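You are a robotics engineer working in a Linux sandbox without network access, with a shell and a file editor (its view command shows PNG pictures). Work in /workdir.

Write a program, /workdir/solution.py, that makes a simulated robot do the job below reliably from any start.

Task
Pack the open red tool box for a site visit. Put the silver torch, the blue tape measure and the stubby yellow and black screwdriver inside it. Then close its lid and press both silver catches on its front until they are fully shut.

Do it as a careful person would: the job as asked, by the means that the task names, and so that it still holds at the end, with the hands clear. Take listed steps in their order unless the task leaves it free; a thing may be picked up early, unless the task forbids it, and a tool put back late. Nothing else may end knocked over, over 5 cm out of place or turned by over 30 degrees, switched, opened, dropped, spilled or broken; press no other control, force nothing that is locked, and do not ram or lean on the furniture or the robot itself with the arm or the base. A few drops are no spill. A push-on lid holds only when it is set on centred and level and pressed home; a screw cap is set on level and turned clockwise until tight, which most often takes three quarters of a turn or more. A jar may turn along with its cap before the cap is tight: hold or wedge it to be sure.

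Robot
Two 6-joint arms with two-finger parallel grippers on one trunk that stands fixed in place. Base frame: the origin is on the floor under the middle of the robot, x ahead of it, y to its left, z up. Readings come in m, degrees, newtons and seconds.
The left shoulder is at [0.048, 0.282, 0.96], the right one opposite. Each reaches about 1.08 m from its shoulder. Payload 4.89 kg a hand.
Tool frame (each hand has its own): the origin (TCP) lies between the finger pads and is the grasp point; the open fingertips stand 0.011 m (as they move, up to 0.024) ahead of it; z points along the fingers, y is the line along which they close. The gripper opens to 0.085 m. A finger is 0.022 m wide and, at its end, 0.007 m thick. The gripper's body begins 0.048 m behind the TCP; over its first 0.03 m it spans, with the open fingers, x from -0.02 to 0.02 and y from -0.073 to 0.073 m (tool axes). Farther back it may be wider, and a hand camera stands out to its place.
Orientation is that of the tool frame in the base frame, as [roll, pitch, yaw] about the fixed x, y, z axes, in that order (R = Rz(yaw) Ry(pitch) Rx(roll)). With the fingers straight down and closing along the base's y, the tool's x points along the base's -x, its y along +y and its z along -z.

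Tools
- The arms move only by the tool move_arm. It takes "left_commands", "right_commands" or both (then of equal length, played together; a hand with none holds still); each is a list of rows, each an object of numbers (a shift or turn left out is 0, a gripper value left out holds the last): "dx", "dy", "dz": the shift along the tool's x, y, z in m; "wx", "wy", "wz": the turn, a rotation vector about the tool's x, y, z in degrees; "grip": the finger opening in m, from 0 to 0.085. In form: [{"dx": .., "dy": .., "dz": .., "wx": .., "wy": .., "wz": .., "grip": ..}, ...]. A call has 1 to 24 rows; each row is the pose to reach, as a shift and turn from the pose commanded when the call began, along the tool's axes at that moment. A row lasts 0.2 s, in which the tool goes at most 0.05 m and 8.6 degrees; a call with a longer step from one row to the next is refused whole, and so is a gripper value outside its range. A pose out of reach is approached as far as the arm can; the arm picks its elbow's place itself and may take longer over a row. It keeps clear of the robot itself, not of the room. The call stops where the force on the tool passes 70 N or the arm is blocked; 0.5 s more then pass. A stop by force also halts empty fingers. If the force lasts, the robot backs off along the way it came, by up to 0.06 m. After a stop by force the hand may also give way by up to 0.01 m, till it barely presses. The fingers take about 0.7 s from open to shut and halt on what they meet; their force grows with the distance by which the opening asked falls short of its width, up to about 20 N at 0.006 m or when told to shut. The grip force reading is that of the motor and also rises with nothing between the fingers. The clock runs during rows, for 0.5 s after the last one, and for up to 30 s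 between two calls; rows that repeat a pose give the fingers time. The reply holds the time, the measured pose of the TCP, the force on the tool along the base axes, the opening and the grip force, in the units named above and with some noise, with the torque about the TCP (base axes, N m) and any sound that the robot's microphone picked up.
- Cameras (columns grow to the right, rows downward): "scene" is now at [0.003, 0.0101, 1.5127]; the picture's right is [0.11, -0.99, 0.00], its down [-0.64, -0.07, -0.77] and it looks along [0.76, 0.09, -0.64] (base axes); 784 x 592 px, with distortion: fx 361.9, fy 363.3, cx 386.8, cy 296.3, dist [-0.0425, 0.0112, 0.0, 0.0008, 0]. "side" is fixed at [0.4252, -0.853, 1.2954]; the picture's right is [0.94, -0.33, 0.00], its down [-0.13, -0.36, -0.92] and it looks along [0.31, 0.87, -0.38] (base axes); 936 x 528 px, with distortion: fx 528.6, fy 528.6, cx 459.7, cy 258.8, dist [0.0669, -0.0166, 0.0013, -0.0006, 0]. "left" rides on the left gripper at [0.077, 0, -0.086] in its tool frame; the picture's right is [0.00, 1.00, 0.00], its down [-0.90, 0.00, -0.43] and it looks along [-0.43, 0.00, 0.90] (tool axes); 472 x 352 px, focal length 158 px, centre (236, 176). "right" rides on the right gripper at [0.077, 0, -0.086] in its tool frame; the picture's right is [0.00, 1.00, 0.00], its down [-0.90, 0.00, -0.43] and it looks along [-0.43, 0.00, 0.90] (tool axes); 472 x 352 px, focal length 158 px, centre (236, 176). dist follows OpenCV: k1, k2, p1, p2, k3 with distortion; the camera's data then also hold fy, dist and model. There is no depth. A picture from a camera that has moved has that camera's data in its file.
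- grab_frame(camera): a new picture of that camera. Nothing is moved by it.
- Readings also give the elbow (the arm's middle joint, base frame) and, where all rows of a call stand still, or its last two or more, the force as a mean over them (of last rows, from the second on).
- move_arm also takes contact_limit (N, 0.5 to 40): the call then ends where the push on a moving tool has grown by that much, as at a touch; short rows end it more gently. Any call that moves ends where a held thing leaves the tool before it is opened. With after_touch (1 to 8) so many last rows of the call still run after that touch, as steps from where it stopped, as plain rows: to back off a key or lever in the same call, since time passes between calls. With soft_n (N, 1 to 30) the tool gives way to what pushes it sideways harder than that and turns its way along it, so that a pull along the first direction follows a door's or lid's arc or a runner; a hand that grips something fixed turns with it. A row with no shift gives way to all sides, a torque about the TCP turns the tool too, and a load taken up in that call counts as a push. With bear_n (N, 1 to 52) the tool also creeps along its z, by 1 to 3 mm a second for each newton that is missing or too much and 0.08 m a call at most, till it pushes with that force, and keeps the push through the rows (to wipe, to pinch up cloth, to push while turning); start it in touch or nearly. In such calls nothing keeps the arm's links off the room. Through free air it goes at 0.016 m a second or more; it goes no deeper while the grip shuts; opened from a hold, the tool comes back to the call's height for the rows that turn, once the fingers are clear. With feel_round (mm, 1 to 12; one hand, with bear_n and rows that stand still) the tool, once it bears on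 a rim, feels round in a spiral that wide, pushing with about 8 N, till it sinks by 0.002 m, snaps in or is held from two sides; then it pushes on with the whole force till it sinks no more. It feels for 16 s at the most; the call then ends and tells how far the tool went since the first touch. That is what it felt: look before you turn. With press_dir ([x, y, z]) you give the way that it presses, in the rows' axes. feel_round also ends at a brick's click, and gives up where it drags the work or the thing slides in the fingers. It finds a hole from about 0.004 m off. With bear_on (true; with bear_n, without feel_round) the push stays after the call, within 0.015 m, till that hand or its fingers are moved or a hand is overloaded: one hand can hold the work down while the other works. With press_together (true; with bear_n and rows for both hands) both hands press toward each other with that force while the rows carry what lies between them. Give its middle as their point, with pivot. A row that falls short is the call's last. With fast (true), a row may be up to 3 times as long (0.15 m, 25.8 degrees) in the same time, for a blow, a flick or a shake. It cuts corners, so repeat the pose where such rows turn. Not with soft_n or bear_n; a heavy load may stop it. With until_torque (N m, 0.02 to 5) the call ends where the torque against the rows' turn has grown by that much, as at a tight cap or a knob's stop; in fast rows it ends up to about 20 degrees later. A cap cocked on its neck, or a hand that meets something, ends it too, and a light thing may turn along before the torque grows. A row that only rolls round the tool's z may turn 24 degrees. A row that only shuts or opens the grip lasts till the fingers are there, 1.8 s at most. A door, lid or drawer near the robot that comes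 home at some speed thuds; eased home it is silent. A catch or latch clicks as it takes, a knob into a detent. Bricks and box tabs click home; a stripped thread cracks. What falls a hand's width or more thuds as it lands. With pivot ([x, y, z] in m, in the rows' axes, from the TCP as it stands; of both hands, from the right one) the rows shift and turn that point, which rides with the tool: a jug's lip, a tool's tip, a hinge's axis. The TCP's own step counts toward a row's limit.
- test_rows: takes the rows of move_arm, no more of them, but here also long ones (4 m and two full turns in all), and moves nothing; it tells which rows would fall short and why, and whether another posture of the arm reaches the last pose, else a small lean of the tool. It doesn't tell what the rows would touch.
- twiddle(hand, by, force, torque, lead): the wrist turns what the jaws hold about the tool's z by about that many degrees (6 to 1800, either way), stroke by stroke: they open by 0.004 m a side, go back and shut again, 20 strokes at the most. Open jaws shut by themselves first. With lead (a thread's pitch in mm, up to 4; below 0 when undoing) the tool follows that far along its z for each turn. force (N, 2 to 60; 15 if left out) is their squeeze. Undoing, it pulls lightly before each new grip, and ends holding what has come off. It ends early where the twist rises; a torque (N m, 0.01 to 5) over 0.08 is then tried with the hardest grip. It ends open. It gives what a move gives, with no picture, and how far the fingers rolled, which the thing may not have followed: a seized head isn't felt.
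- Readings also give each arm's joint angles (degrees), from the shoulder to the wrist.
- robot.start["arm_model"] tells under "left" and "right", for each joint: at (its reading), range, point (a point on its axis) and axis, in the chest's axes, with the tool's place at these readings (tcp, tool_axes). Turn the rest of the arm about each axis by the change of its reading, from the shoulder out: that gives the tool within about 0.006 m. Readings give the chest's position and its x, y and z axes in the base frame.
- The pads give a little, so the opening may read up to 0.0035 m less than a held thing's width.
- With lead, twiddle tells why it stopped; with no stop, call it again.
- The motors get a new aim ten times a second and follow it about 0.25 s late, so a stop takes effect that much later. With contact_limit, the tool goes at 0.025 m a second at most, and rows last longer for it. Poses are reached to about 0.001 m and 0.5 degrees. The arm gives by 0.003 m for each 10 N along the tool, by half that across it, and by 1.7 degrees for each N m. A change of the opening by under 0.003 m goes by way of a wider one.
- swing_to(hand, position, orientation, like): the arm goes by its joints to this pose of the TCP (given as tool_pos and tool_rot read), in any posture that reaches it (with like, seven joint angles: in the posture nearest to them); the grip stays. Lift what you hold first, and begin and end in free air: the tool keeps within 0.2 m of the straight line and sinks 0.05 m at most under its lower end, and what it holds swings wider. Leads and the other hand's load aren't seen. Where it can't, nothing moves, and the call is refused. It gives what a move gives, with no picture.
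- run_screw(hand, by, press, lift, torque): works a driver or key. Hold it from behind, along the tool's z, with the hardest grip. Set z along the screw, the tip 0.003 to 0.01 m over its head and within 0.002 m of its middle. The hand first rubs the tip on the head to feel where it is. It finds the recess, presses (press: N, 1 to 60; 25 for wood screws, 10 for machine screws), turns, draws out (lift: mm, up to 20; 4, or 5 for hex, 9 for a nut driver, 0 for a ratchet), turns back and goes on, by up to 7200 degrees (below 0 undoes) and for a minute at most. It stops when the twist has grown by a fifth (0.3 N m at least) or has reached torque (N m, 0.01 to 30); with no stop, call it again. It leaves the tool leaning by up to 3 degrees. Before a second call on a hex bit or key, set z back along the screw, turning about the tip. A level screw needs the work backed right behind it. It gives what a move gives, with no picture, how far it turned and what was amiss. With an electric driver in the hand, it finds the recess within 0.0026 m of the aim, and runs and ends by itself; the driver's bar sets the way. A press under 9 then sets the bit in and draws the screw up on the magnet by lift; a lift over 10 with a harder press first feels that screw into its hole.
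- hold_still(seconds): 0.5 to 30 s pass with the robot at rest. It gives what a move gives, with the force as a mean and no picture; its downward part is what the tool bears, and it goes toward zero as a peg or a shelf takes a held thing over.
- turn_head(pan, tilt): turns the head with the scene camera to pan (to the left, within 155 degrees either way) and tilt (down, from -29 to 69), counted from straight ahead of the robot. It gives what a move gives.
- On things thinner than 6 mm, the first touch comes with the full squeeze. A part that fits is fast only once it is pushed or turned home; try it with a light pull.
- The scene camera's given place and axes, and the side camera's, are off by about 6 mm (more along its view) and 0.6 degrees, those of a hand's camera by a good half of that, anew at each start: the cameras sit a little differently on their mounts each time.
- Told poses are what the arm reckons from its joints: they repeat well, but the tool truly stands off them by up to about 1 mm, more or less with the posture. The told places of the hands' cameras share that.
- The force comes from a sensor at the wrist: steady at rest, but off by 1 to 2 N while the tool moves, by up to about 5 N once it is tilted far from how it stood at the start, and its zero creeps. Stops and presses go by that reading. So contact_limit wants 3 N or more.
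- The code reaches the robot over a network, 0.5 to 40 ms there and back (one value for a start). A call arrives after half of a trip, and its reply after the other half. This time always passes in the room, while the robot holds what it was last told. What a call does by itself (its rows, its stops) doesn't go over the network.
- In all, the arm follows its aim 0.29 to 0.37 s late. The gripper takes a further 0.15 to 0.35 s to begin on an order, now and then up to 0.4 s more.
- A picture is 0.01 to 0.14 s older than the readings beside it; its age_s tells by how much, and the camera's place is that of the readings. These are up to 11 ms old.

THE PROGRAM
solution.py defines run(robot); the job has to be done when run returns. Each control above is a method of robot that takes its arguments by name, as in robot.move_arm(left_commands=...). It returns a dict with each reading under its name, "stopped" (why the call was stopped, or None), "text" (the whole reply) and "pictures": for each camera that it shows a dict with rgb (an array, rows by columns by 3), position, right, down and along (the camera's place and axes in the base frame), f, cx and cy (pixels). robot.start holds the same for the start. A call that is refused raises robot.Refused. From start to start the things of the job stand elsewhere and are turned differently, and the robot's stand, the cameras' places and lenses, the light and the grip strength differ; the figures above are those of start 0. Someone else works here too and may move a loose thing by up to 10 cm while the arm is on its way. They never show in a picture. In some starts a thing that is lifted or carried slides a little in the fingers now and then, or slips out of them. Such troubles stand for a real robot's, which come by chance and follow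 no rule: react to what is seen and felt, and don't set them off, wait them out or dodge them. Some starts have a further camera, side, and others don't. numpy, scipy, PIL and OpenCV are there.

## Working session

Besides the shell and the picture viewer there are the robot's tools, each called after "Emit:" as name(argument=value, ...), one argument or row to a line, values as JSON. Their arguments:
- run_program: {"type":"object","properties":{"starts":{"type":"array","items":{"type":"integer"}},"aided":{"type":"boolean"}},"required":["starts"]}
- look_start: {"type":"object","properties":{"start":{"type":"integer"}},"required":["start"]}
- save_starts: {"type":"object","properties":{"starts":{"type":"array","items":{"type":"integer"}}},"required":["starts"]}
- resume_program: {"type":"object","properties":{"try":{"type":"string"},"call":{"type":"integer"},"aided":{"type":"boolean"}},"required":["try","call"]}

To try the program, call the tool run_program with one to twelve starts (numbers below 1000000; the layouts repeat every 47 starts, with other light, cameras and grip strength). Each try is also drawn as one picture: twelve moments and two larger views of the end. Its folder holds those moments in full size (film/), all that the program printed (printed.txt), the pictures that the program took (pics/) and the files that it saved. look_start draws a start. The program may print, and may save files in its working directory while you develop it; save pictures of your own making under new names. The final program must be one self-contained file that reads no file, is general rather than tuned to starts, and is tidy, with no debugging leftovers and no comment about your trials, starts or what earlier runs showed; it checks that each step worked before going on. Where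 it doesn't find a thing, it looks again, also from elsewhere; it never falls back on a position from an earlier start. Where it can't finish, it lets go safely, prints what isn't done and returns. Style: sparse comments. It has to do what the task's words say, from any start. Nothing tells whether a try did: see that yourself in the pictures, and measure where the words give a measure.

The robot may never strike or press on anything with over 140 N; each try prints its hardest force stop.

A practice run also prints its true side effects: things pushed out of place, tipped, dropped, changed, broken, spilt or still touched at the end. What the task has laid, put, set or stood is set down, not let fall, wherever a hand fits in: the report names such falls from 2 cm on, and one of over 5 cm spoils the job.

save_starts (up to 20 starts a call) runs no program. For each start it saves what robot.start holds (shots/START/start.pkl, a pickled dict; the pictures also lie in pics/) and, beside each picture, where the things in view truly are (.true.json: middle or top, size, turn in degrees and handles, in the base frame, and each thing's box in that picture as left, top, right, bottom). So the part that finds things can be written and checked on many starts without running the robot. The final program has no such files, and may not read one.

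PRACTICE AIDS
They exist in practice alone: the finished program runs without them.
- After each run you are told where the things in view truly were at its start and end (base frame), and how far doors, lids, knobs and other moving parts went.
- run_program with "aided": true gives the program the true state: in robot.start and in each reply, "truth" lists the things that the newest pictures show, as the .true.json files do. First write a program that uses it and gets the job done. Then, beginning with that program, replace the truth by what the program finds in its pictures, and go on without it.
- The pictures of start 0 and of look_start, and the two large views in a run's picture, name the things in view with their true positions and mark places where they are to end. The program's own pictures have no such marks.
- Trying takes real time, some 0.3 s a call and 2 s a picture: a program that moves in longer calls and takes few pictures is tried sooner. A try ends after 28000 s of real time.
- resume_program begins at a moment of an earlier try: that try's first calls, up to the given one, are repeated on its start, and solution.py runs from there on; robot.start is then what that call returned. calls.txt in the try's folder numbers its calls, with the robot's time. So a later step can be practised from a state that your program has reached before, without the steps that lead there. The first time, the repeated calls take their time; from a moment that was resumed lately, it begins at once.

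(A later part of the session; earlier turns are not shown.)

```bash
cd /workdir && cat src/d_arm.py
```

```text
# ---------------------------------------------------------------- the arms

HAND_CAMERA = np.array([0.077, 0, -0.086])
NO_BALLS = np.zeros((0, 4))
RELEASE = 0.016


def fingertip(gap):
    """How far the fingertips stand ahead of the TCP."""
    return np.sqrt(0.057 ** 2 - (gap / 2 - 0.006) ** 2) - 0.033


def hand_balls(gap, pads=True):
    """Rows of x, y, z, radius in the tool frame that enclose the gripper and its camera."""
    tip, y = fingertip(gap), gap / 2
    knuckle = -0.054 - 0.34 * gap
    side = [(0, y + 0.016, tip - 0.05, 0.017), (0, y / 2 + 0.04, (tip - 0.05 + knuckle) / 2, 0.014),
            (0, 0.058, knuckle, 0.014), (0, y / 2 + 0.01, -0.054, 0.021)]
    if pads:
        side += [(x, y + 0.006, tip - z, 0.008) for x in (-0.005, 0.005) for z in (0.007, 0.018, 0.029)]
    body = [(0, 0, -0.078, 0.028), (0.083, 0, -0.097, 0.021), (0.055, 0, -0.112, 0.014), (-0.044, 0, -0.098, 0.027)]
    body += [(0, 0, z, 0.043) for z in (-0.115, -0.145, -0.175, -0.205, -0.235, -0.262)]
    return np.vstack([side, np.multiply(side, (1, -1, 1, 1)), body])


class Room:
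    """What the arm has to keep clear of: blocks, and all that lies under the clutter's points, less its give."""

    def __init__(self, blocks, clutter=(), give=0):
        self.blocks, self.clutter, self.give = blocks, clutter, give
        columns = (np.reshape(clutter, (-1, 1, 3)) - np.outer(np.arange(0, 0.2, 0.02), UP)).reshape(-1, 3)
        self.columns = cKDTree(columns[columns[:, 2] > BENCH]) if len(clutter) else None

    def distance(self, points):
        least = np.ones(points.shape[:-1])
        for block in self.blocks:
            least = np.minimum(least, block.distance(points))
        if self.columns is not None:
            low = points[..., 2] < self.columns.maxes[2] + 0.08
            nearest = self.columns.query(points[low], distance_upper_bound=0.08)[0]
            least[low] = np.minimum(least[low], nearest + self.give)
        return least


def cheapest(cost, variants, low, high, rng, count):
    """Random search between the bounds, narrowing in on the best rows. Gives the cost, the row and the variant."""
    found = []
    for variant in variants:
        rows = rng.uniform(low, high, (count, len(low)))
        costs = cost(rows, variant)
        for keep, spread in ((40, 0.15), (25, 0.1), (15, 0.07), (8, 0.05), (4, 0.03), (2, 0.015)):
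            best = np.argsort(costs)[:keep]
            fresh = rows[rng.choice(best, count // 3)]
            fresh = np.clip(fresh + rng.normal(0, spread, fresh.shape) * np.subtract(high, low), low, high)
            rows, costs = np.vstack([rows[best], fresh]), np.concatenate([costs[best], cost(fresh, variant)])
        found.append((costs.min(), rows[np.argmin(costs)], variant))
    return min(found, key=lambda entry: entry[0])


def shortest_path(costs, free):
    """Node numbers from 0 to 1, or None. Only the edges that come into question are tested."""
    free = functools.cache(free)
    for _ in range(250):
        onward, path = dijkstra(costs, indices=1, return_predecessors=True)[1], [0]
        if onward[0] < 0:
            return None
        while path[-1] != 1:
            path.append(onward[path[-1]])
        blocked = [(a, b) for a, b in zip(path, path[1:]) if not free(a, b)]
        if not blocked:
            return path
        for a, b in blocked:
            costs[a, b] = costs[b, a] = np.inf
    return None


def tighten(path, free):
    """Drops the corners of a path, or draws them in, as far as it stays free."""
    for pull in (0.5, 0.3, 0.15):
        for i in range(len(path) - 2, 0, -1):
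            before, corner, after = path[i - 1:i + 2]
            corner = corner + pull * ((before + after) / 2 - corner)
            if free(before, after):
                del path[i]
            elif free(before, corner) and free(corner, after):
                path[i] = corner
    return path


class Arm:
    """A posture is heading, shoulder, elbow, and the tool's pitch, sway and spin, in degrees."""
    UPPER, FORE, OFFSET, WRIST, HAND = 0.425, 0.392, 0.134, 0.1, 0.242
    BARRED = 100

    def __init__(self, robot, side):
        self.robot, self.side, self.reply = robot, side, robot.start
        self.base = np.add(robot.start["chest position"], robot.start["arm_model"][side]["point"][0])
        self.inward = -1 if side == "left" else 1
        self.heard = ""
        self.load = NO_BALLS
        self.rest = np.array([-20.0 * self.inward, -5, 90, 0, 0, 0])

    def reading(self, name):
        return self.reply[f"{self.side}_{name}"]

    @property
    def gap(self):
        return self.reading("finger_gap")

    @property
    def holding(self):
        return len(self.load) > 0 and self.gap > 0.004

    @property
    def pose(self):
        axes = Rotation.from_euler("xyz", self.reading("tool_rot"), degrees=True).as_matrix()
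        return np.array(self.reading("tool_pos")), axes

    @property
    def posture(self):
        return self.solve(*self.pose)[0]

    def hand(self):
        return np.vstack([hand_balls(self.gap), self.load])

    def body(self):
        """Balls in the base frame that cover the arm and its load as they stand."""
        tcp, axes, points = self.links(self.posture)
        hand = self.hand()
        hand[:, :3] = tcp + hand[:, :3] @ axes.T
        upper = np.linspace(self.base, self.reading("elbow"), 10)
        upper += self.inward * self.OFFSET * turn(UP, self.posture[0])[:, 1]
        upper = np.vstack([upper, np.linspace(upper[-1], self.reading("elbow"), 4)])
        return np.vstack([hand, np.insert(points, 3, 0.05, axis=1), np.insert(upper, 3, 0.07, axis=1)])

    def solve(self, tcp, axes):
        """The postures for these poses, and how many degrees each keeps from the joints' ends."""
        x, y, z = np.moveaxis(tcp - self.HAND * axes[..., 2] - self.base, -1, 0)
        radius = np.maximum(np.hypot(x, y), self.OFFSET)
        heading = np.degrees(np.arctan2(y, x) - self.inward * np.arcsin(self.OFFSET / radius))
        m = turn(UP, -heading) @ axes
        pitch = np.degrees(np.arctan2(-m[..., 0, 2], -m[..., 2, 2]))
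        sway = np.degrees(np.arcsin(np.clip(m[..., 1, 2], -1, 1)))
        spin = np.degrees(np.arctan2(m[..., 1, 0], m[..., 1, 1]))
        out = np.sqrt(radius ** 2 - self.OFFSET ** 2) - self.WRIST * cos(pitch)
        rise = z + self.WRIST * sin(pitch)
        bend = (out ** 2 + rise ** 2 - self.UPPER ** 2 - self.FORE ** 2) / (2 * self.UPPER * self.FORE)
        elbow = np.degrees(np.arccos(np.clip(bend, -1, 1)))
        lift = np.arctan2(self.FORE * sin(elbow), self.UPPER + self.FORE * cos(elbow))
        shoulder = np.degrees(np.arctan2(out, rise) - lift)
        slack = np.min([elbow - 14 - 150 * np.maximum(bend - 1, 0), 140 - elbow, 74 - np.abs(sway),
                        169 - np.abs(spin), 105 - shoulder], axis=0)
        return np.stack([heading, shoulder, elbow, pitch, sway, spin], -1), slack

    def links(self, postures):
        """The tool's poses at these postures, and points along the forearm and wrist."""
        heading, shoulder, elbow, pitch, sway, spin = np.moveaxis(postures, -1, 0)
        plane = turn(UP, heading)
        start = self.base + self.UPPER * (plane @ turn(LEFT, shoulder))[..., 2]
        end = start + self.FORE * (plane @ turn(LEFT, shoulder + elbow))[..., 2]
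        across = self.inward * self.OFFSET * plane[..., 1]
        pitched = plane @ turn(LEFT, pitch)
        onward = self.WRIST * pitched[..., 0]
        axes = pitched @ turn(AHEAD, sway) @ FINGERS_DOWN @ turn(UP, spin)
        points = [start + (end - start) * k for k in np.linspace(0.15, 1, 12)]
        points += [end + across * k for k in (-0.13, 0.3, 0.55, 0.8)]
        points += [end + across + onward * k for k in (-0.2, 0.1, 0.4, 0.7)]
        return end + across + onward + self.HAND * axes[..., 2], axes, np.stack(points, -2)

    def clearances(self, postures, balls, room, floor):
        tcp, axes, points = self.links(postures)
        points = np.concatenate([points, tcp[..., None, :] + balls[..., :3] @ np.swapaxes(axes, -1, -2)], -2)
        radii = np.full(points.shape[:-1], 0.043)
        radii[..., -balls.shape[-2]:] = balls[..., 3]
        return np.minimum(room.distance(points), points[..., 2] - floor) - radii

    def strain(self, tcp, axes, balls, room, want=0.025, need=0.005):
        """A cost for each row of poses that grows near the joints' ends and near the room; BARRED or more if unfit."""
        postures, slack = self.solve(tcp, axes)
        clear = self.clearances(postures, balls, room, BENCH - want).min(1)
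        slack = slack.min(1)
        lacking = want - clear
        lacking[:, :-balls.shape[-2]] += 0.015  # A touch by the links is not felt, so they want more room.
        crowding = (np.maximum(lacking, 0) / 0.01) ** 2
        unfit = (slack < 0) | (clear.min(1) < need) | (np.abs(np.diff(postures, axis=1)).max((1, 2)) > 90)
        return crowding.max(1) + 0.2 * crowding.sum(1) + np.maximum(14 - slack, 0) / 7 + self.BARRED * unfit

    def route(self, start, goal, balls, room, rng, nearest=0.35):
        """Postures that lead clear of the room from start to goal, with the tool's x beyond nearest if it may be."""
        nearest = min(nearest, *self.links(np.array([start, goal]))[0][:, 0]) - 0.005

        def length(a, b):
            return np.linalg.norm((a - b) * (1, 1, 0.6, 0.5, 0.5, 0.25), axis=-1)

        def clear(postures):
            return self.clearances(postures, balls, room, BENCH + 0.02).min(-1)
        ends = [(start, clear(start)), (goal, clear(goal))]

        def allowed(postures, margin):
            ease = np.min([c - 0.003 + 0.001 * length(postures, end) for end, c in ends], axis=0)
            return (clear(postures) > np.minimum(margin, ease)) & (self.links(postures)[0][:, 0] > nearest)

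        def free(a, b, margin):
            return allowed(np.linspace(a, b, int(length(a, b)) + 3), margin).all()

        for margin in (0.035, 0.025, 0.012):
            if free(start, goal, margin):
                return [start, goal]
            scatter = rng.uniform(0, 1, (1200, 1))
            via = start + (goal - start) * np.clip(rng.uniform(-0.2, 1.2, scatter.shape), 0, 1)
            tcp, axes, _ = self.links(via + scatter * rng.normal(0, (0.1, 0.1, 0.1, 22, 22, 50), via.shape))
            tcp += scatter * rng.normal(0, 0.1, tcp.shape) + rng.uniform(0, 0.42, scatter.shape) * UP
            via, slack = self.solve(tcp, axes)
            handy = (tcp[:, 0] < 0.95) & (tcp[:, 2] < 1.3) & (np.abs(tcp[:, 1] - self.base[1] / 2) < 0.55)
            nodes = np.vstack([start, goal, via[(slack > 0) & handy & allowed(via, margin + 0.005)][:300]])
            path = shortest_path(length(nodes[:, None], nodes) ** 1.5, lambda a, b: free(nodes[a], nodes[b], margin))
            if path:
                return tighten(list(nodes[path]), lambda a, b: free(a, b, margin))
            nearest -= 0.04
        raise Trouble(f"no clear way for the {self.side} arm")

    def send(self, rows, **options):
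        self.reply = self.robot.move_arm(**{f"{self.side}_commands": rows}, **options)
        self.heard += str(self.reply.get("heard", ""))
        return not self.reply["stopped"]

    def steps(self, poses, step):
        path = [self.pose]
        for tcp, axes in poses:
            here, facing = path[-1]
            twist = Rotation.from_matrix(facing.T @ axes).as_rotvec()
            count = max(1, math.ceil(np.linalg.norm(tcp - here) / step), math.ceil(np.linalg.norm(twist) / 0.145))
            path += [(here + (tcp - here) * k, facing @ Rotation.from_rotvec(twist * k).as_matrix())
                     for k in np.arange(1, count + 1) / count]
        return path

    def follow(self, poses, step=0.04, settle=0, **options):
        """Leads the tool through the poses. False if it was stopped on the way."""
        path = self.steps(poses, step)
        path += [path[-1]] * settle
        for i in range(0, len(path) - 1, 24):
            here, facing = path[i]
            shifts = [(*(tcp - here) @ facing, *Rotation.from_matrix(facing.T @ axes).as_rotvec(degrees=True))
                      for tcp, axes in path[i + 1:i + 25]]
            rows = [dict(zip(("dx", "dy", "dz", "wx", "wy", "wz"), map(float, shift))) for shift in shifts]
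            if not self.send(rows, **options):
                return False
        return True

    def venture(self, poses, step=0.04, **options):
        """Like follow, but goes back the way it came if it is stopped short of the end."""
        path = self.steps(poses, step)
        if self.follow(poses, step, **options) or np.linalg.norm(self.pose[0] - poses[-1][0]) < 0.004:
            return True
        reached = np.argmin([np.linalg.norm(tcp - self.pose[0]) for tcp, _ in path])
        self.follow(path[reached::-1])
        return False

    def go(self, tcp, axes, **options):
        return self.follow([(tcp, axes)], **options)

    def travel(self, postures, step=0.04):
        poses = []
        for a, b in zip(postures, postures[1:]):
            tcp, axes, _ = self.links(np.linspace(a, b, 21))
            twist = Rotation.from_matrix(np.swapaxes(axes[:-1], 1, 2) @ axes[1:]).magnitude()
            count = math.ceil(20 * max(np.linalg.norm(np.diff(tcp, axis=0), axis=1).max() / step, twist.max() / 0.14))
            poses += zip(*self.links(np.linspace(a, b, max(count, 1) + 1)[1:])[:2])
        if not self.follow(poses, step=0.048, settle=1) or np.linalg.norm(self.pose[0] - poses[-1][0]) > 0.012:
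            raise Trouble(f"the {self.side} arm did not arrive ({self.reply['stopped']})")

    def grip(self, gap):
        self.send([{"grip": float(min(gap, 0.085))}] * 3)

    def release(self):
        self.grip(self.gap + RELEASE)
        self.load = NO_BALLS
```

```bash
cd /workdir && cat src/e_plans.py
```

```text
# ---------------------------------------------------------------- planning the hand's poses

def vantage(rows, target):
    """Three poses a little apart from which the hand's camera sees the target."""
    lean_x, lean_y, spin, distance = rows.T
    sight = turn(AHEAD, lean_x) @ turn(LEFT, lean_y) @ turn(UP, spin) @ FINGERS_DOWN
    axes = (sight @ turn(LEFT, 13))[:, None]
    eye = target - distance[:, None] * sight[..., 2]
    shifts = np.array([(-0.03, 0, 0), (0.015, 0.032, 0), (0.015, -0.032, 0)])
    return eye[:, None] + apply(axes, shifts - HAND_CAMERA), axes


def plan_vantage(arm, room, target, rng, distance=0.34):
    spin_now = arm.posture[5]

    def cost(rows, _):
        tcp, axes = vantage(rows, target)
        eye = tcp[:, :1] + apply(axes, HAND_CAMERA)
        sight = eye + (target - eye) * np.linspace(0, 0.7, 12)[:, None]
        hidden = np.maximum(0.05 - room.distance(sight).min(1), 0) / 0.01
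        turned = (arm.solve(tcp, axes)[0][:, 0, 5] - spin_now) / 120
        return (arm.strain(tcp, axes, hand_balls(0.085), room, 0.04, 0.02) + hidden + turned ** 2
                + (rows[:, 0] ** 2 + rows[:, 1] ** 2) / 400 + (rows[:, 3] - distance) / 0.05)
    value, row, _ = cheapest(cost, [None], (-40, -40, -180, distance), (40, 40, 180, distance + 0.12), rng, 300)
    tcp, axes = vantage(row[None], target)
    return value + np.linalg.norm(target - arm.base) / 0.1, [(p, axes[0, 0]) for p in tcp[0]]


Transfer = namedtuple("Transfer", "gap load above grasp over place placed")
# Where a thing may be set down: within half of origin along axes, at cost(spots, yaws), coming from depth above.
Site = namedtuple("Site", "origin axes half depth cost")


def tilted(yaw, roll, pitch):
    return turn(UP, yaw) @ turn(AHEAD, roll) @ turn(LEFT, pitch) @ FINGERS_DOWN


def site_in_box(box, shape):
    """The torch belongs in the middle and each small thing at one end, so that the hand has room for all."""
    lane = {TAPE.name: -0.13, TORCH.name: 0, DRIVER.name: 0.13}[shape.name] * math.copysign(1, box.axes[1, 1])
    return Site(box.origin + box.SHEET * UP, box.axes, (0.05, 0.16), 0.165,
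                lambda spots, yaws: np.log1p(((box.to_local(spots)[:, 1] - lane) / 0.03) ** 2) * 2)


def site_on_bench(taker, shape, room, bare):
    """Bare bench from which the taker can pick the thing up."""
    hand, balls = hand_balls(shape.width + 0.026), np.array(shape.balls)

    def cost(spots, yaws):
        tcp = (spots + turn(UP, yaws) @ shape.hold)[:, None] + np.outer((0.01, 0.1, 0.25), UP)
        taking = np.min([taker.strain(tcp, tilted(yaws + flip, 0, 0)[:, None], hand, room, 0.04, 0.015)
                         for flip in (0, 180)], axis=0)
        around = (bare(spots[:, None] + apply(turn(UP, yaws)[:, None], balls[:, :3])) - balls[:, 3]).min(1)
        return taking + (np.maximum(0.05 - around, 0) / 0.015) ** 2 + taker.BARRED * (around < 0.012)
    return Site(np.array([0.72, 0, BENCH]), np.eye(3), (0.2, 0.4), 0.1, cost)


def plan_transfer(arm, thing, site, room, rng, play):
    """Chooses the grasp together with the place, so that the thing is set down about level."""
    shape = thing.shape
    gap, release = min(shape.width + play, 0.085), shape.width + RELEASE
    balls = np.array(shape.balls)

    def lay_out(rows, flip):
        pitch, roll, x, y, yaw, place_roll, skew, swivel, lean, shift = rows.T
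        flip = flip + swivel
        hold = shape.hold + ramp(np.outer(shift, (-1, 1)), 0.4, 1) @ np.subtract(shape.spare, shape.hold)
        axes = tilted(thing.yaw + flip, roll, pitch)
        down = np.abs(axes[:, 2])
        lowest = np.max([down @ (0.011, g / 2 + 0.007, fingertip(g)) for g in (gap, shape.width)], axis=0)
        ahead = np.maximum((lowest + 0.004 - hold[:, 2]) / down[:, 2], 0.004)[:, None]
        grasp = thing.spot + hold @ turn(UP, thing.yaw).T - ahead * axes[..., 2]
        in_hand = np.swapaxes(turn(UP, flip) @ tilted(0, 0, pitch), 1, 2)
        load = np.tile(balls, (len(rows), 1, 1))
        load[..., :3] = apply(in_hand[:, None], balls[:, :3] - hold[:, None]) + (ahead * UP)[:, None]
        place_axes = tilted(yaw + flip, place_roll, pitch + skew)
        spot = site.origin + np.column_stack([x, y]) @ site.axes[:, :2].T
        place = spot + apply(turn(UP, yaw), hold) - ahead * place_axes[..., 2]
        rise = UP - lean[:, None] * place_axes[..., 2] * (1, 1, 0)
        return ahead[:, 0], Transfer(gap, load, grasp - 0.085 * axes[..., 2], (grasp, axes),
                                     place + site.depth * rise, (place, place_axes), (spot, yaw))

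    def cost(rows, flip):
        ahead, plan = lay_out(rows, flip)
        total = ((rows[:, [0, 1, 5, 6]] / (30, 12, 15, 7)) ** 2).sum(1) + 2 * sin(2 * rows[:, 7]) ** 2
        total += 8 * ramp(np.abs(rows[:, 9]), 0.4, 1)
        for (tcp, axes), top, count, opening in ((plan.grasp, plan.above, 3, gap), (plan.place, plan.over, 6, release)):
            load = np.repeat(plan.load[:, None], count, axis=1)
            if top is plan.above:
                load[..., 3] -= np.array([[0.04], [0.012], [0]])  # It may lie against something to begin with.
            hand = np.concatenate([np.tile(hand_balls(opening), (len(rows), count, 1, 1)), load], 2)
            total += arm.strain(np.linspace(tcp, top, count, axis=1), axes[:, None], hand, room)
        return total + site.cost(*plan.placed) + arm.BARRED * (ahead > fingertip(shape.width) - 0.005)

    span = np.array([50, shape.roll, *site.half, 200, shape.roll, 12, shape.swivel])
    value, row, flip = cheapest(cost, (0, 180), (*-span, -0.5, -1), (*span, 1.5, 1), rng, 900)
    plan = lay_out(row[None], flip)[1]
    grasp, axes, place, place_axes, spot, yaw = (part[0] for part in plan.grasp + plan.place + plan.placed)
    return value, Transfer(gap, plan.load[0], (plan.above[0], axes), (grasp, axes), (plan.over[0], place_axes),
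                           (place, place_axes), Thing(shape, spot, yaw))


def lid_poses(rows, angles, box, flip):
    """Poses that keep the lid's tab between the open fingers, resting on the lower one, and the play left.

    The tool's slope against the lid grows on the way down, so that at last only the tab is borne
    and no finger lies between lid and rim.
    """
    first_slope, first_side, last_side, gap = rows.T[..., None]
    done = np.clip((box.LID_OPEN - angles) / (box.LID_OPEN - 12), 0, 1)
    slope, side = first_slope + (40 - first_slope) * done, first_side + (last_side - first_side) * done
    back, across, upward = np.moveaxis(turn(UP, side) @ turn(LEFT, -slope), -1, 0)
    axes = frame(-back, flip * upward)
    (edge, _, tab_under), (tab_end, tab_side, tab_top) = box.TAB
    half = gap[..., None] / 2 * upward
    deeper = 0.014 * np.clip((38 - np.abs(slope)) / 15, 0, 1)
    tips = np.stack([edge + 0.005 - deeper + 0.011 * np.abs(sin(side)) - np.abs(half[..., 0]),
                     0.012 * sin(side) + np.sign(slope) * half[..., 1], np.zeros(side.shape)], -1)
    pad = grid(np.linspace(0, 0.036, 13), (-0.011, 0, 0.011)) @ np.stack([back, across], -2)

    def room_left(sign, slab, tab):
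        x, y, z = np.moveaxis((tips + sign * half)[..., None, :] + pad, -1, 0)
        face = np.where(x < edge, slab, np.where((x < tab_end) & (np.abs(y) < tab_side), tab, -sign))
        return (sign * (z - face)).min(-1)
    under, above = room_left(-1, box.SLAB[0][2], tab_under), room_left(1, box.SLAB[1][2], tab_top)
    tcp = tips + under[..., None] * UP + fingertip(gap)[..., None] * back
    hinge, lid_axes = box.lid_frame(angles)
    return hinge + apply(lid_axes, tcp), lid_axes @ axes, under + above


LidPlan = namedtuple("LidPlan", "gap ready swing land leave")


def plan_lid(arm, box, room, rng):
    """The room is given without the lid."""
    lid_room = Room(box.lid_solids())
    outward, _, behind = box.lid_frame(box.lid)[1].T

    def path(rows, angles, flip):
        tcp, axes, play = lid_poses(rows, angles, box, flip)
        tcp[:, 0] -= play[:, :1] / 2 * behind
        ready = tcp[:, :1] + 0.045 * outward
        leave = tcp[:, -1:] + 0.03 * box.axes[:, 0] - 0.05 * axes[:, -1:, :, 2]
        return np.concatenate([ready, tcp, leave], 1), axes[:, [0, *range(len(angles)), -1]], play

    def cost(rows, flip):
        angles = np.linspace(box.lid, 0, 9)
        tcp, axes, play = path(rows, angles, flip)
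        hand = hand_balls(0.07, pads=False)
        hinge, lid_axes = box.lid_frame(angles)
        unturn = box.lid_frame(box.lid)[1] @ np.swapaxes(lid_axes, 1, 2)
        points = (tcp[:, 1:-1, None] - hinge + hand[:, :3] @ np.swapaxes(axes[:, 1:-1], -1, -2))
        clear = (lid_room.distance(hinge + apply(unturn[:, None], points)) - hand[:, 3]).min((1, 2))
        least = play.min(1)
        return (arm.strain(tcp, axes, hand, room, 0.015, 0.003)
                + (((rows[:, :3] - (10, 0, 0)) / (35, 45, 60)) ** 2).sum(1)
                + ((least - 0.016) / 0.006) ** 2 + (np.maximum(0.008 - clear, 0) / 0.004) ** 2
                + arm.BARRED * ((least < 0.006) | (clear < 0)))

    value, row, flip = cheapest(cost, (1, -1), (-55, -65, -95, 0.045), (40, 65, 95, 0.078), rng, 300)
    landing = np.arange(6, -1.3, -0.4)
    swing = np.concatenate([np.arange(box.lid, 60, -2.0), np.arange(min(box.lid, 60), 7, -3.0)])
    tcp, axes, _ = path(row[None], np.concatenate([swing, landing]), flip)
    poses = list(zip(tcp[0], axes[0]))
    return value, LidPlan(row[3], poses[0], poses[1:1 + len(swing)], poses[1 + len(swing):-1], poses[-1])


PinchPlan = namedtuple("PinchPlan", "gap ready arc")
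PINCH_OPEN = 0.064
RAISED = 32


def plan_pinch(arm, box, catch, room, rng):
    """The fingers pinch the hanging lever from above and turn it up; the hand turns along as far as it can."""
    angles = np.linspace(box.CATCH_OPEN, RAISED, 6)

    def path(rows, flip):
        tilt, roll, lag = rows.T[..., None]
        upward = (turn(LEFT, tilt + (1 - lag) * (angles - angles[0])) @ turn(AHEAD, roll))[..., 2]
        arc = box.on_catch(catch, angles, box.LEVER_END) + (0.011 - 0.016 * np.abs(sin(roll)))[..., None] * upward
        points = np.concatenate([arc[:, :1] + 0.07 * upward[:, :1], arc], 1)
        return box.to_world(points), box.axes @ frame(-upward[:, [0, *range(len(angles))]], flip * LEFT)

    def cost(rows, flip):
        return (arm.strain(*path(rows, flip), hand_balls(PINCH_OPEN), room, 0.012, 0)
                + (((rows - (10, 0, 0)) / (35, 7, 0.7)) ** 2).sum(1))

    value, row, flip = cheapest(cost, (1, -1), (-25, -22, 0), (55, 22, 1), rng, 120)
    poses = list(zip(*(part[0] for part in path(row[None], flip))))
    return value, PinchPlan(0.0315 + 0.016 * abs(sin(row[1])), poses[0], poses[1:])


PressPlan = namedtuple("PressPlan", "ready lift home leave")


def plan_press(arm, box, catch, room, rng, angle, best_side):
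    """The shut fingers slope in under the thumb tab, lift it from that angle, then press the lever home."""
    angles, clutter = np.linspace(angle + 12, 25, 6), Room([], room.clutter + 0.02 * UP)
    finger = np.array([(x, y, z) for z in np.linspace(-0.012, 0.024, 19) for x in (-0.011, 0.011)
                       for y in np.multiply((-1, 1), 0.014 if z < 0.017 else 0.007)])

    def path(rows, face):
        tilt, side = rows.T
        sloped = turn(UP, side) @ turn(LEFT, tilt) @ FINGERS_DOWN
        axes = sloped @ turn(UP, face)
        touch = sloped @ (0.013 if face % 180 else 0.011, 0, 0.007) - 0.014 * sin(side)[:, None] * LEFT
        lift = box.on_catch(catch, angles, box.THUMB_TAB) - touch[:, None]
        x, y, _ = np.moveaxis(lift[:, -1:] + finger @ np.swapaxes(axes, 1, 2), -1, 0)
        foremost = np.where(np.abs(y - catch) < 0.017, x, 1).min(1)
        home = lift[:, -1] - (foremost - box.CATCH_FACE)[:, None] * AHEAD + 0.003 * UP
        beside = lift[:, 0] - 0.035 * unit(axes[..., 2] * (1, 1, 0)) + 0.008 * AHEAD
        ready, leave = beside + 0.06 * UP, home + 0.02 * AHEAD - 0.012 * axes[..., 2]
        points = np.stack([ready, beside, *np.swapaxes(lift, 0, 1), home, leave, leave - 0.06 * axes[..., 2]], 1)
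        return box.to_world(points), (box.axes @ axes)[:, None]

    def cost(rows, face):
        tcp, axes = path(rows, face)
        clear = clutter.distance(tcp[:, :, None] + finger[-4:] @ np.swapaxes(axes, -1, -2)).min((1, 2))
        clear = np.minimum(clear, clutter.distance(tcp).min(1) - 0.013)
        return (arm.strain(tcp, axes, hand_balls(0, pads=False), room, 0.015, 0.002)
                + (np.maximum(0.015 - clear, 0) / 0.004) ** 2
                + (((rows - (52, best_side)) / (12, 55)) ** 2).sum(1) + 0.5 * (face % 180 > 0))

    value, row, face = cheapest(cost, (0, 90, 180, 270), (35, -115), (68, 115), rng, 120)
    tcp, axes = path(row[None], face)
    poses = [(p, axes[0, 0]) for p in tcp[0]]
    return value, PressPlan(poses[0], poses[1:-3], poses[-3], poses[-2:])
```

Emit:
resume_program(
  try="026_start2029",
  call=200,
)

```text
start 2029: the program ran to its end; ended at 745 s after 105 calls; force stops 0; side effects: none; picture: runs/027_start2029/film.png
truly, at the start (base frame, m): torch middle [0.651, -0.215, 0.732], turned -62.0 degrees; tool box middle [0.762, 0.11, 0.777], turned -153.0 degrees; tape measure middle [0.821, -0.432, 0.743], turned -97.0 degrees; stubby screwdriver middle [0.685, 0.481, 0.726], turned 7.0 degrees; tool box lid middle [0.831, -0.024, 0.942], turned to 105.0 degrees (shut 0.0, open 105.0); left tool box catch middle [0.806, 0.286, 0.812], turned to 70.0 degrees (shut 0.0, open 70.0); right tool box catch middle [0.593, 0.175, 0.812], turned to 70.0 degrees (shut 0.0, open 70.0)
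truly, at the end (base frame, m): torch middle [0.759, 0.108, 0.736], turned 48.0 degrees; tool box middle [0.762, 0.109, 0.777], turned -153.0 degrees; tape measure middle [0.657, 0.01, 0.73], turned 165.0 degrees; stubby screwdriver middle [0.876, 0.166, 0.73], turned -130.0 degrees; tool box lid middle [0.765, 0.104, 0.859], turned to -0.0 degrees (shut 0.0, open 105.0); left tool box catch middle [0.817, 0.263, 0.843], turned to 0.0 degrees (shut 0.0, open 70.0); right tool box catch middle [0.604, 0.153, 0.843], turned to 0.0 degrees (shut 0.0, open 70.0)
truly, parts that move: tool box lid turns from 0 (shut) to 105 (open) degrees: 105 at the start, -0 to 105 on the way, -0 at the end; left tool box catch turns from 0 (shut) to 70 (open) degrees: 70 at the start, 0 to 70 on the way, 0 at the end; right tool box catch turns from 0 (shut) to 70 (open) degrees: 70 at the start, -0 to 70 on the way, 0 at the end; sliding vice jaw slides from -78 (shut) to 32 (open) mm: 0 at the start, 0 to 0 on the way, 0 at the end; emergency stop button slides from 0 (shut) to 8 (open) mm: 0 at the start, 0 to 0 on the way, 0 at the end; speed dial turns from 0 (shut) to 260 (open) degrees: 0 at the start, 0 to 0 on the way, 0 at the end; run switch turns from 0 (shut) to 70 (open) degrees: 0 at the start, 0 to 0 on the way, 0 at the end; spindle collet turns from 0 (shut) to 360 (open) degrees: 0 at the start, 0 to 0 on the way, 0 at the end
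Done.
```

Emit:
resume_program(
  try="026_start2095",
  call=241,
)

```text
start 2095: the program ran to its end; ended at 1180 s after 188 calls; force stops 0; side effects: none; picture: runs/028_start2095/film.png
truly, at the start (base frame, m): torch middle [0.743, -0.283, 0.732], turned 178.0 degrees; tool box middle [0.803, 0.061, 0.777], turned -177.0 degrees; tape measure middle [0.846, -0.2, 0.743], turned -31.0 degrees; stubby screwdriver middle [0.861, 0.335, 0.726], turned 70.0 degrees; tool box lid middle [0.81, -0.09, 0.942], turned to 105.0 degrees (shut 0.0, open 105.0); left tool box catch middle [0.916, 0.203, 0.812], turned to 70.0 degrees (shut 0.0, open 70.0); right tool box catch middle [0.676, 0.191, 0.812], turned to 70.0 degrees (shut 0.0, open 70.0)
truly, at the end (base frame, m): torch middle [0.802, 0.044, 0.736], turned 33.0 degrees; tool box middle [0.803, 0.06, 0.777], turned -177.0 degrees; tape measure middle [0.674, 0.035, 0.747], turned -139.0 degrees; stubby screwdriver middle [0.943, 0.042, 0.73], turned -48.0 degrees; tool box lid middle [0.803, 0.054, 0.859], turned to -0.0 degrees (shut 0.0, open 105.0); left tool box catch middle [0.917, 0.177, 0.843], turned to 0.0 degrees (shut 0.0, open 70.0); right tool box catch middle [0.678, 0.166, 0.843], turned to 0.0 degrees (shut 0.0, open 70.0)
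truly, parts that move: tool box lid turns from 0 (shut) to 105 (open) degrees: 105 at the start, -0 to 105 on the way, -0 at the end; left tool box catch turns from 0 (shut) to 70 (open) degrees: 70 at the start, -0 to 70 on the way, 0 at the end; right tool box catch turns from 0 (shut) to 70 (open) degrees: 70 at the start, -0 to 70 on the way, 0 at the end; vice handle turns from 0 (shut) to -360 (open) degrees: -0.7 at the start, -0.7 to -0.7 on the way, -0.7 at the end; emergency stop button slides from 0 (shut) to 8 (open) mm: 0 at the start, 0 to 0 on the way, 0 at the end; spindle collet turns from 0 (shut) to 360 (open) degrees: 0 at the start, 0 to 0 on the way, 0 at the end; speed dial turns from 0 (shut) to 260 (open) degrees: 0 at the start, 0 to 0 on the way, 0 at the end; sliding vice jaw slides from -78 (shut) to 32 (open) mm: 0 at the start, 0 to 0 on the way, 0 at the end
found no safe way to move the screwdriver
found no safe way to move the screwdriver
found no safe way to move the screwdriver
the fingers met something above the screwdriver
the fingers met something above the screwdriver
Done.
```

View /workdir/runs/028_start2095/film.png

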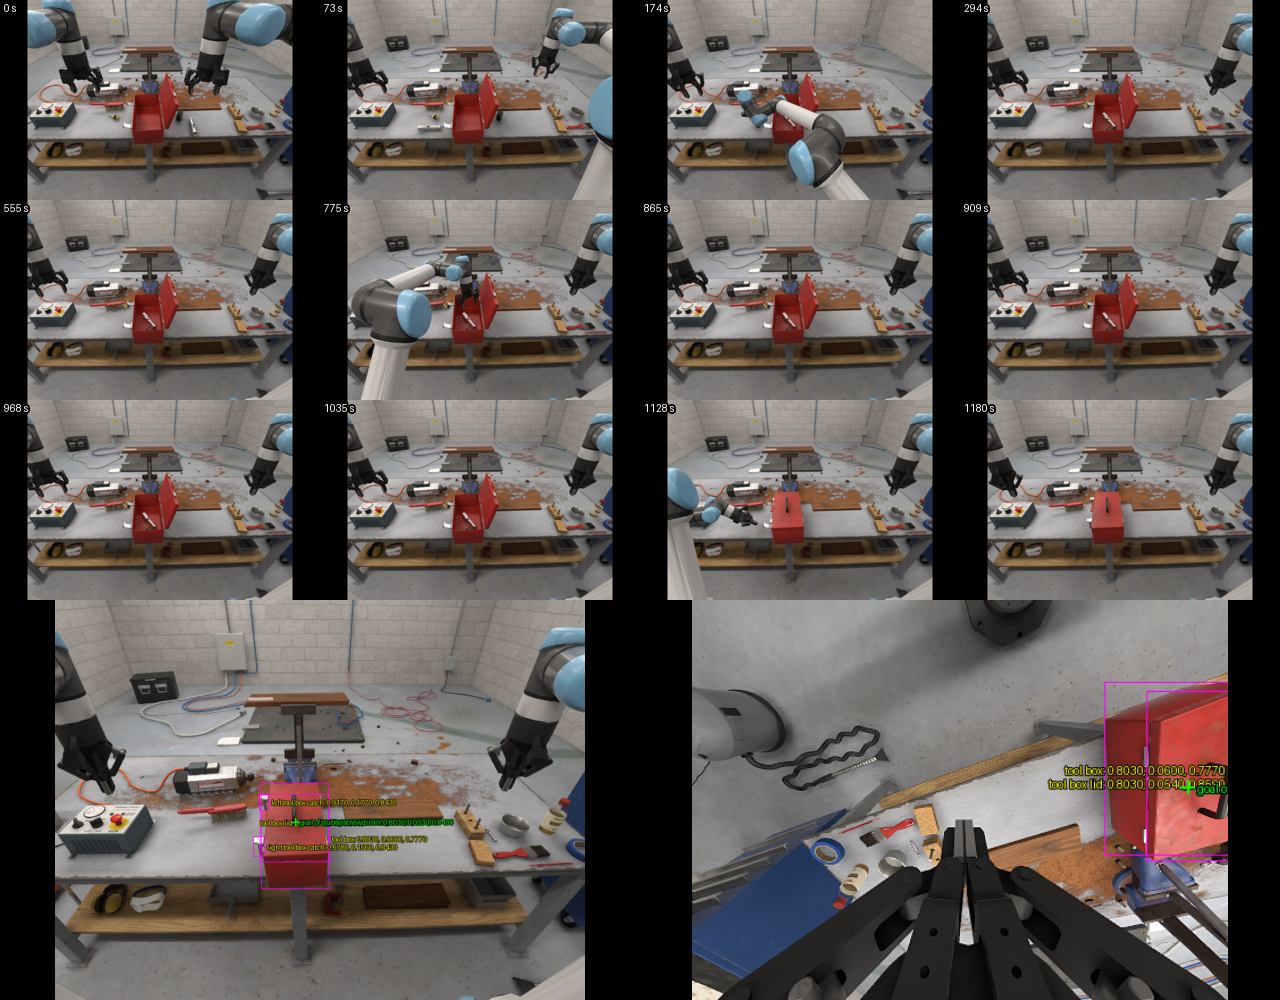

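```bash
cd /workdir && cp solution.py old/solution_clean_028.py && cp -r src old/src_028 && python3 -c "
for n in range(3001,3200,2):
    if n%47<34: print(n,n%47,end='; ')
"; ls runs
```

```text
3009 1; 3011 3; 3013 5; 3015 7; 3017 9; 3019 11; 3021 13; 3023 15; 3025 17; 3027 19; 3029 21; 3031 23; 3033 25; 3035 27; 3037 29; 3039 31; 3041 33; 3055 0; 3057 2; 3059 4; 3061 6; 3063 8; 3065 10; 3067 12; 3069 14; 3071 16; 3073 18; 3075 20; 3077 22; 3079 24; 3081 26; 3083 28; 3085 30; 3087 32; 3103 1; 3105 3; 3107 5; 3109 7; 3111 9; 3113 11; 3115 13; 3117 15; 3119 17; 3121 19; 3123 21; 3125 23; 3127 25; 3129 27; 3131 29; 3133 31; 3135 33; 3149 0; 3151 2; 3153 4; 3155 6; 3157 8; 3159 10; 3161 12; 3163 14; 3165 16; 3167 18; 3169 20; 3171 22; 3173 24; 3175 26; 3177 28; 3179 30; 3181 32; 3197 1; 3199 3; 003_start0
004_start0
005_start0
006_start0
006_start1
007_start1
007_start13
007_start15
007_start5
008_start0
008_start13
008_start15
008_start2
008_start31
008_start7
009_start10
009_start24
009_start29
009_start7
010_start24
011_start24
012_start24
013_start24
014_start29
015_start24
016_start29
017_start11
017_start26
017_start3
017_start4
017_start6
017_start7
017_start8
017_start9
018_start12
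018_start14
018_start16
018_start17
018_start18
018_start19
018_start20
018_start21
018_start22
018_start23
019_start123
019_start25
019_start27
019_start33
019_start47
019_start49
019_start51
019_start57
019_start71
019_start75
019_start77
019_start79
020_start0
020_start10
020_start12
020_start14
020_start22
020_start24
020_start28
020_start8
021_start0
021_start10
021_start12
021_start14
021_start2
021_start24
021_start4
021_start6
022_start1001
022_start1003
022_start1005
022_start1007
022_start1009
022_start1011
022_start1013
022_start1015
022_start1017
022_start1019
022_start997
022_start999
023_start1001
023_start1017
023_start997
024_start1001
025_start1001
026_start2029
026_start2033
026_start2035
026_start2083
026_start2095
026_start2097
027_start2029
028_start2095
```

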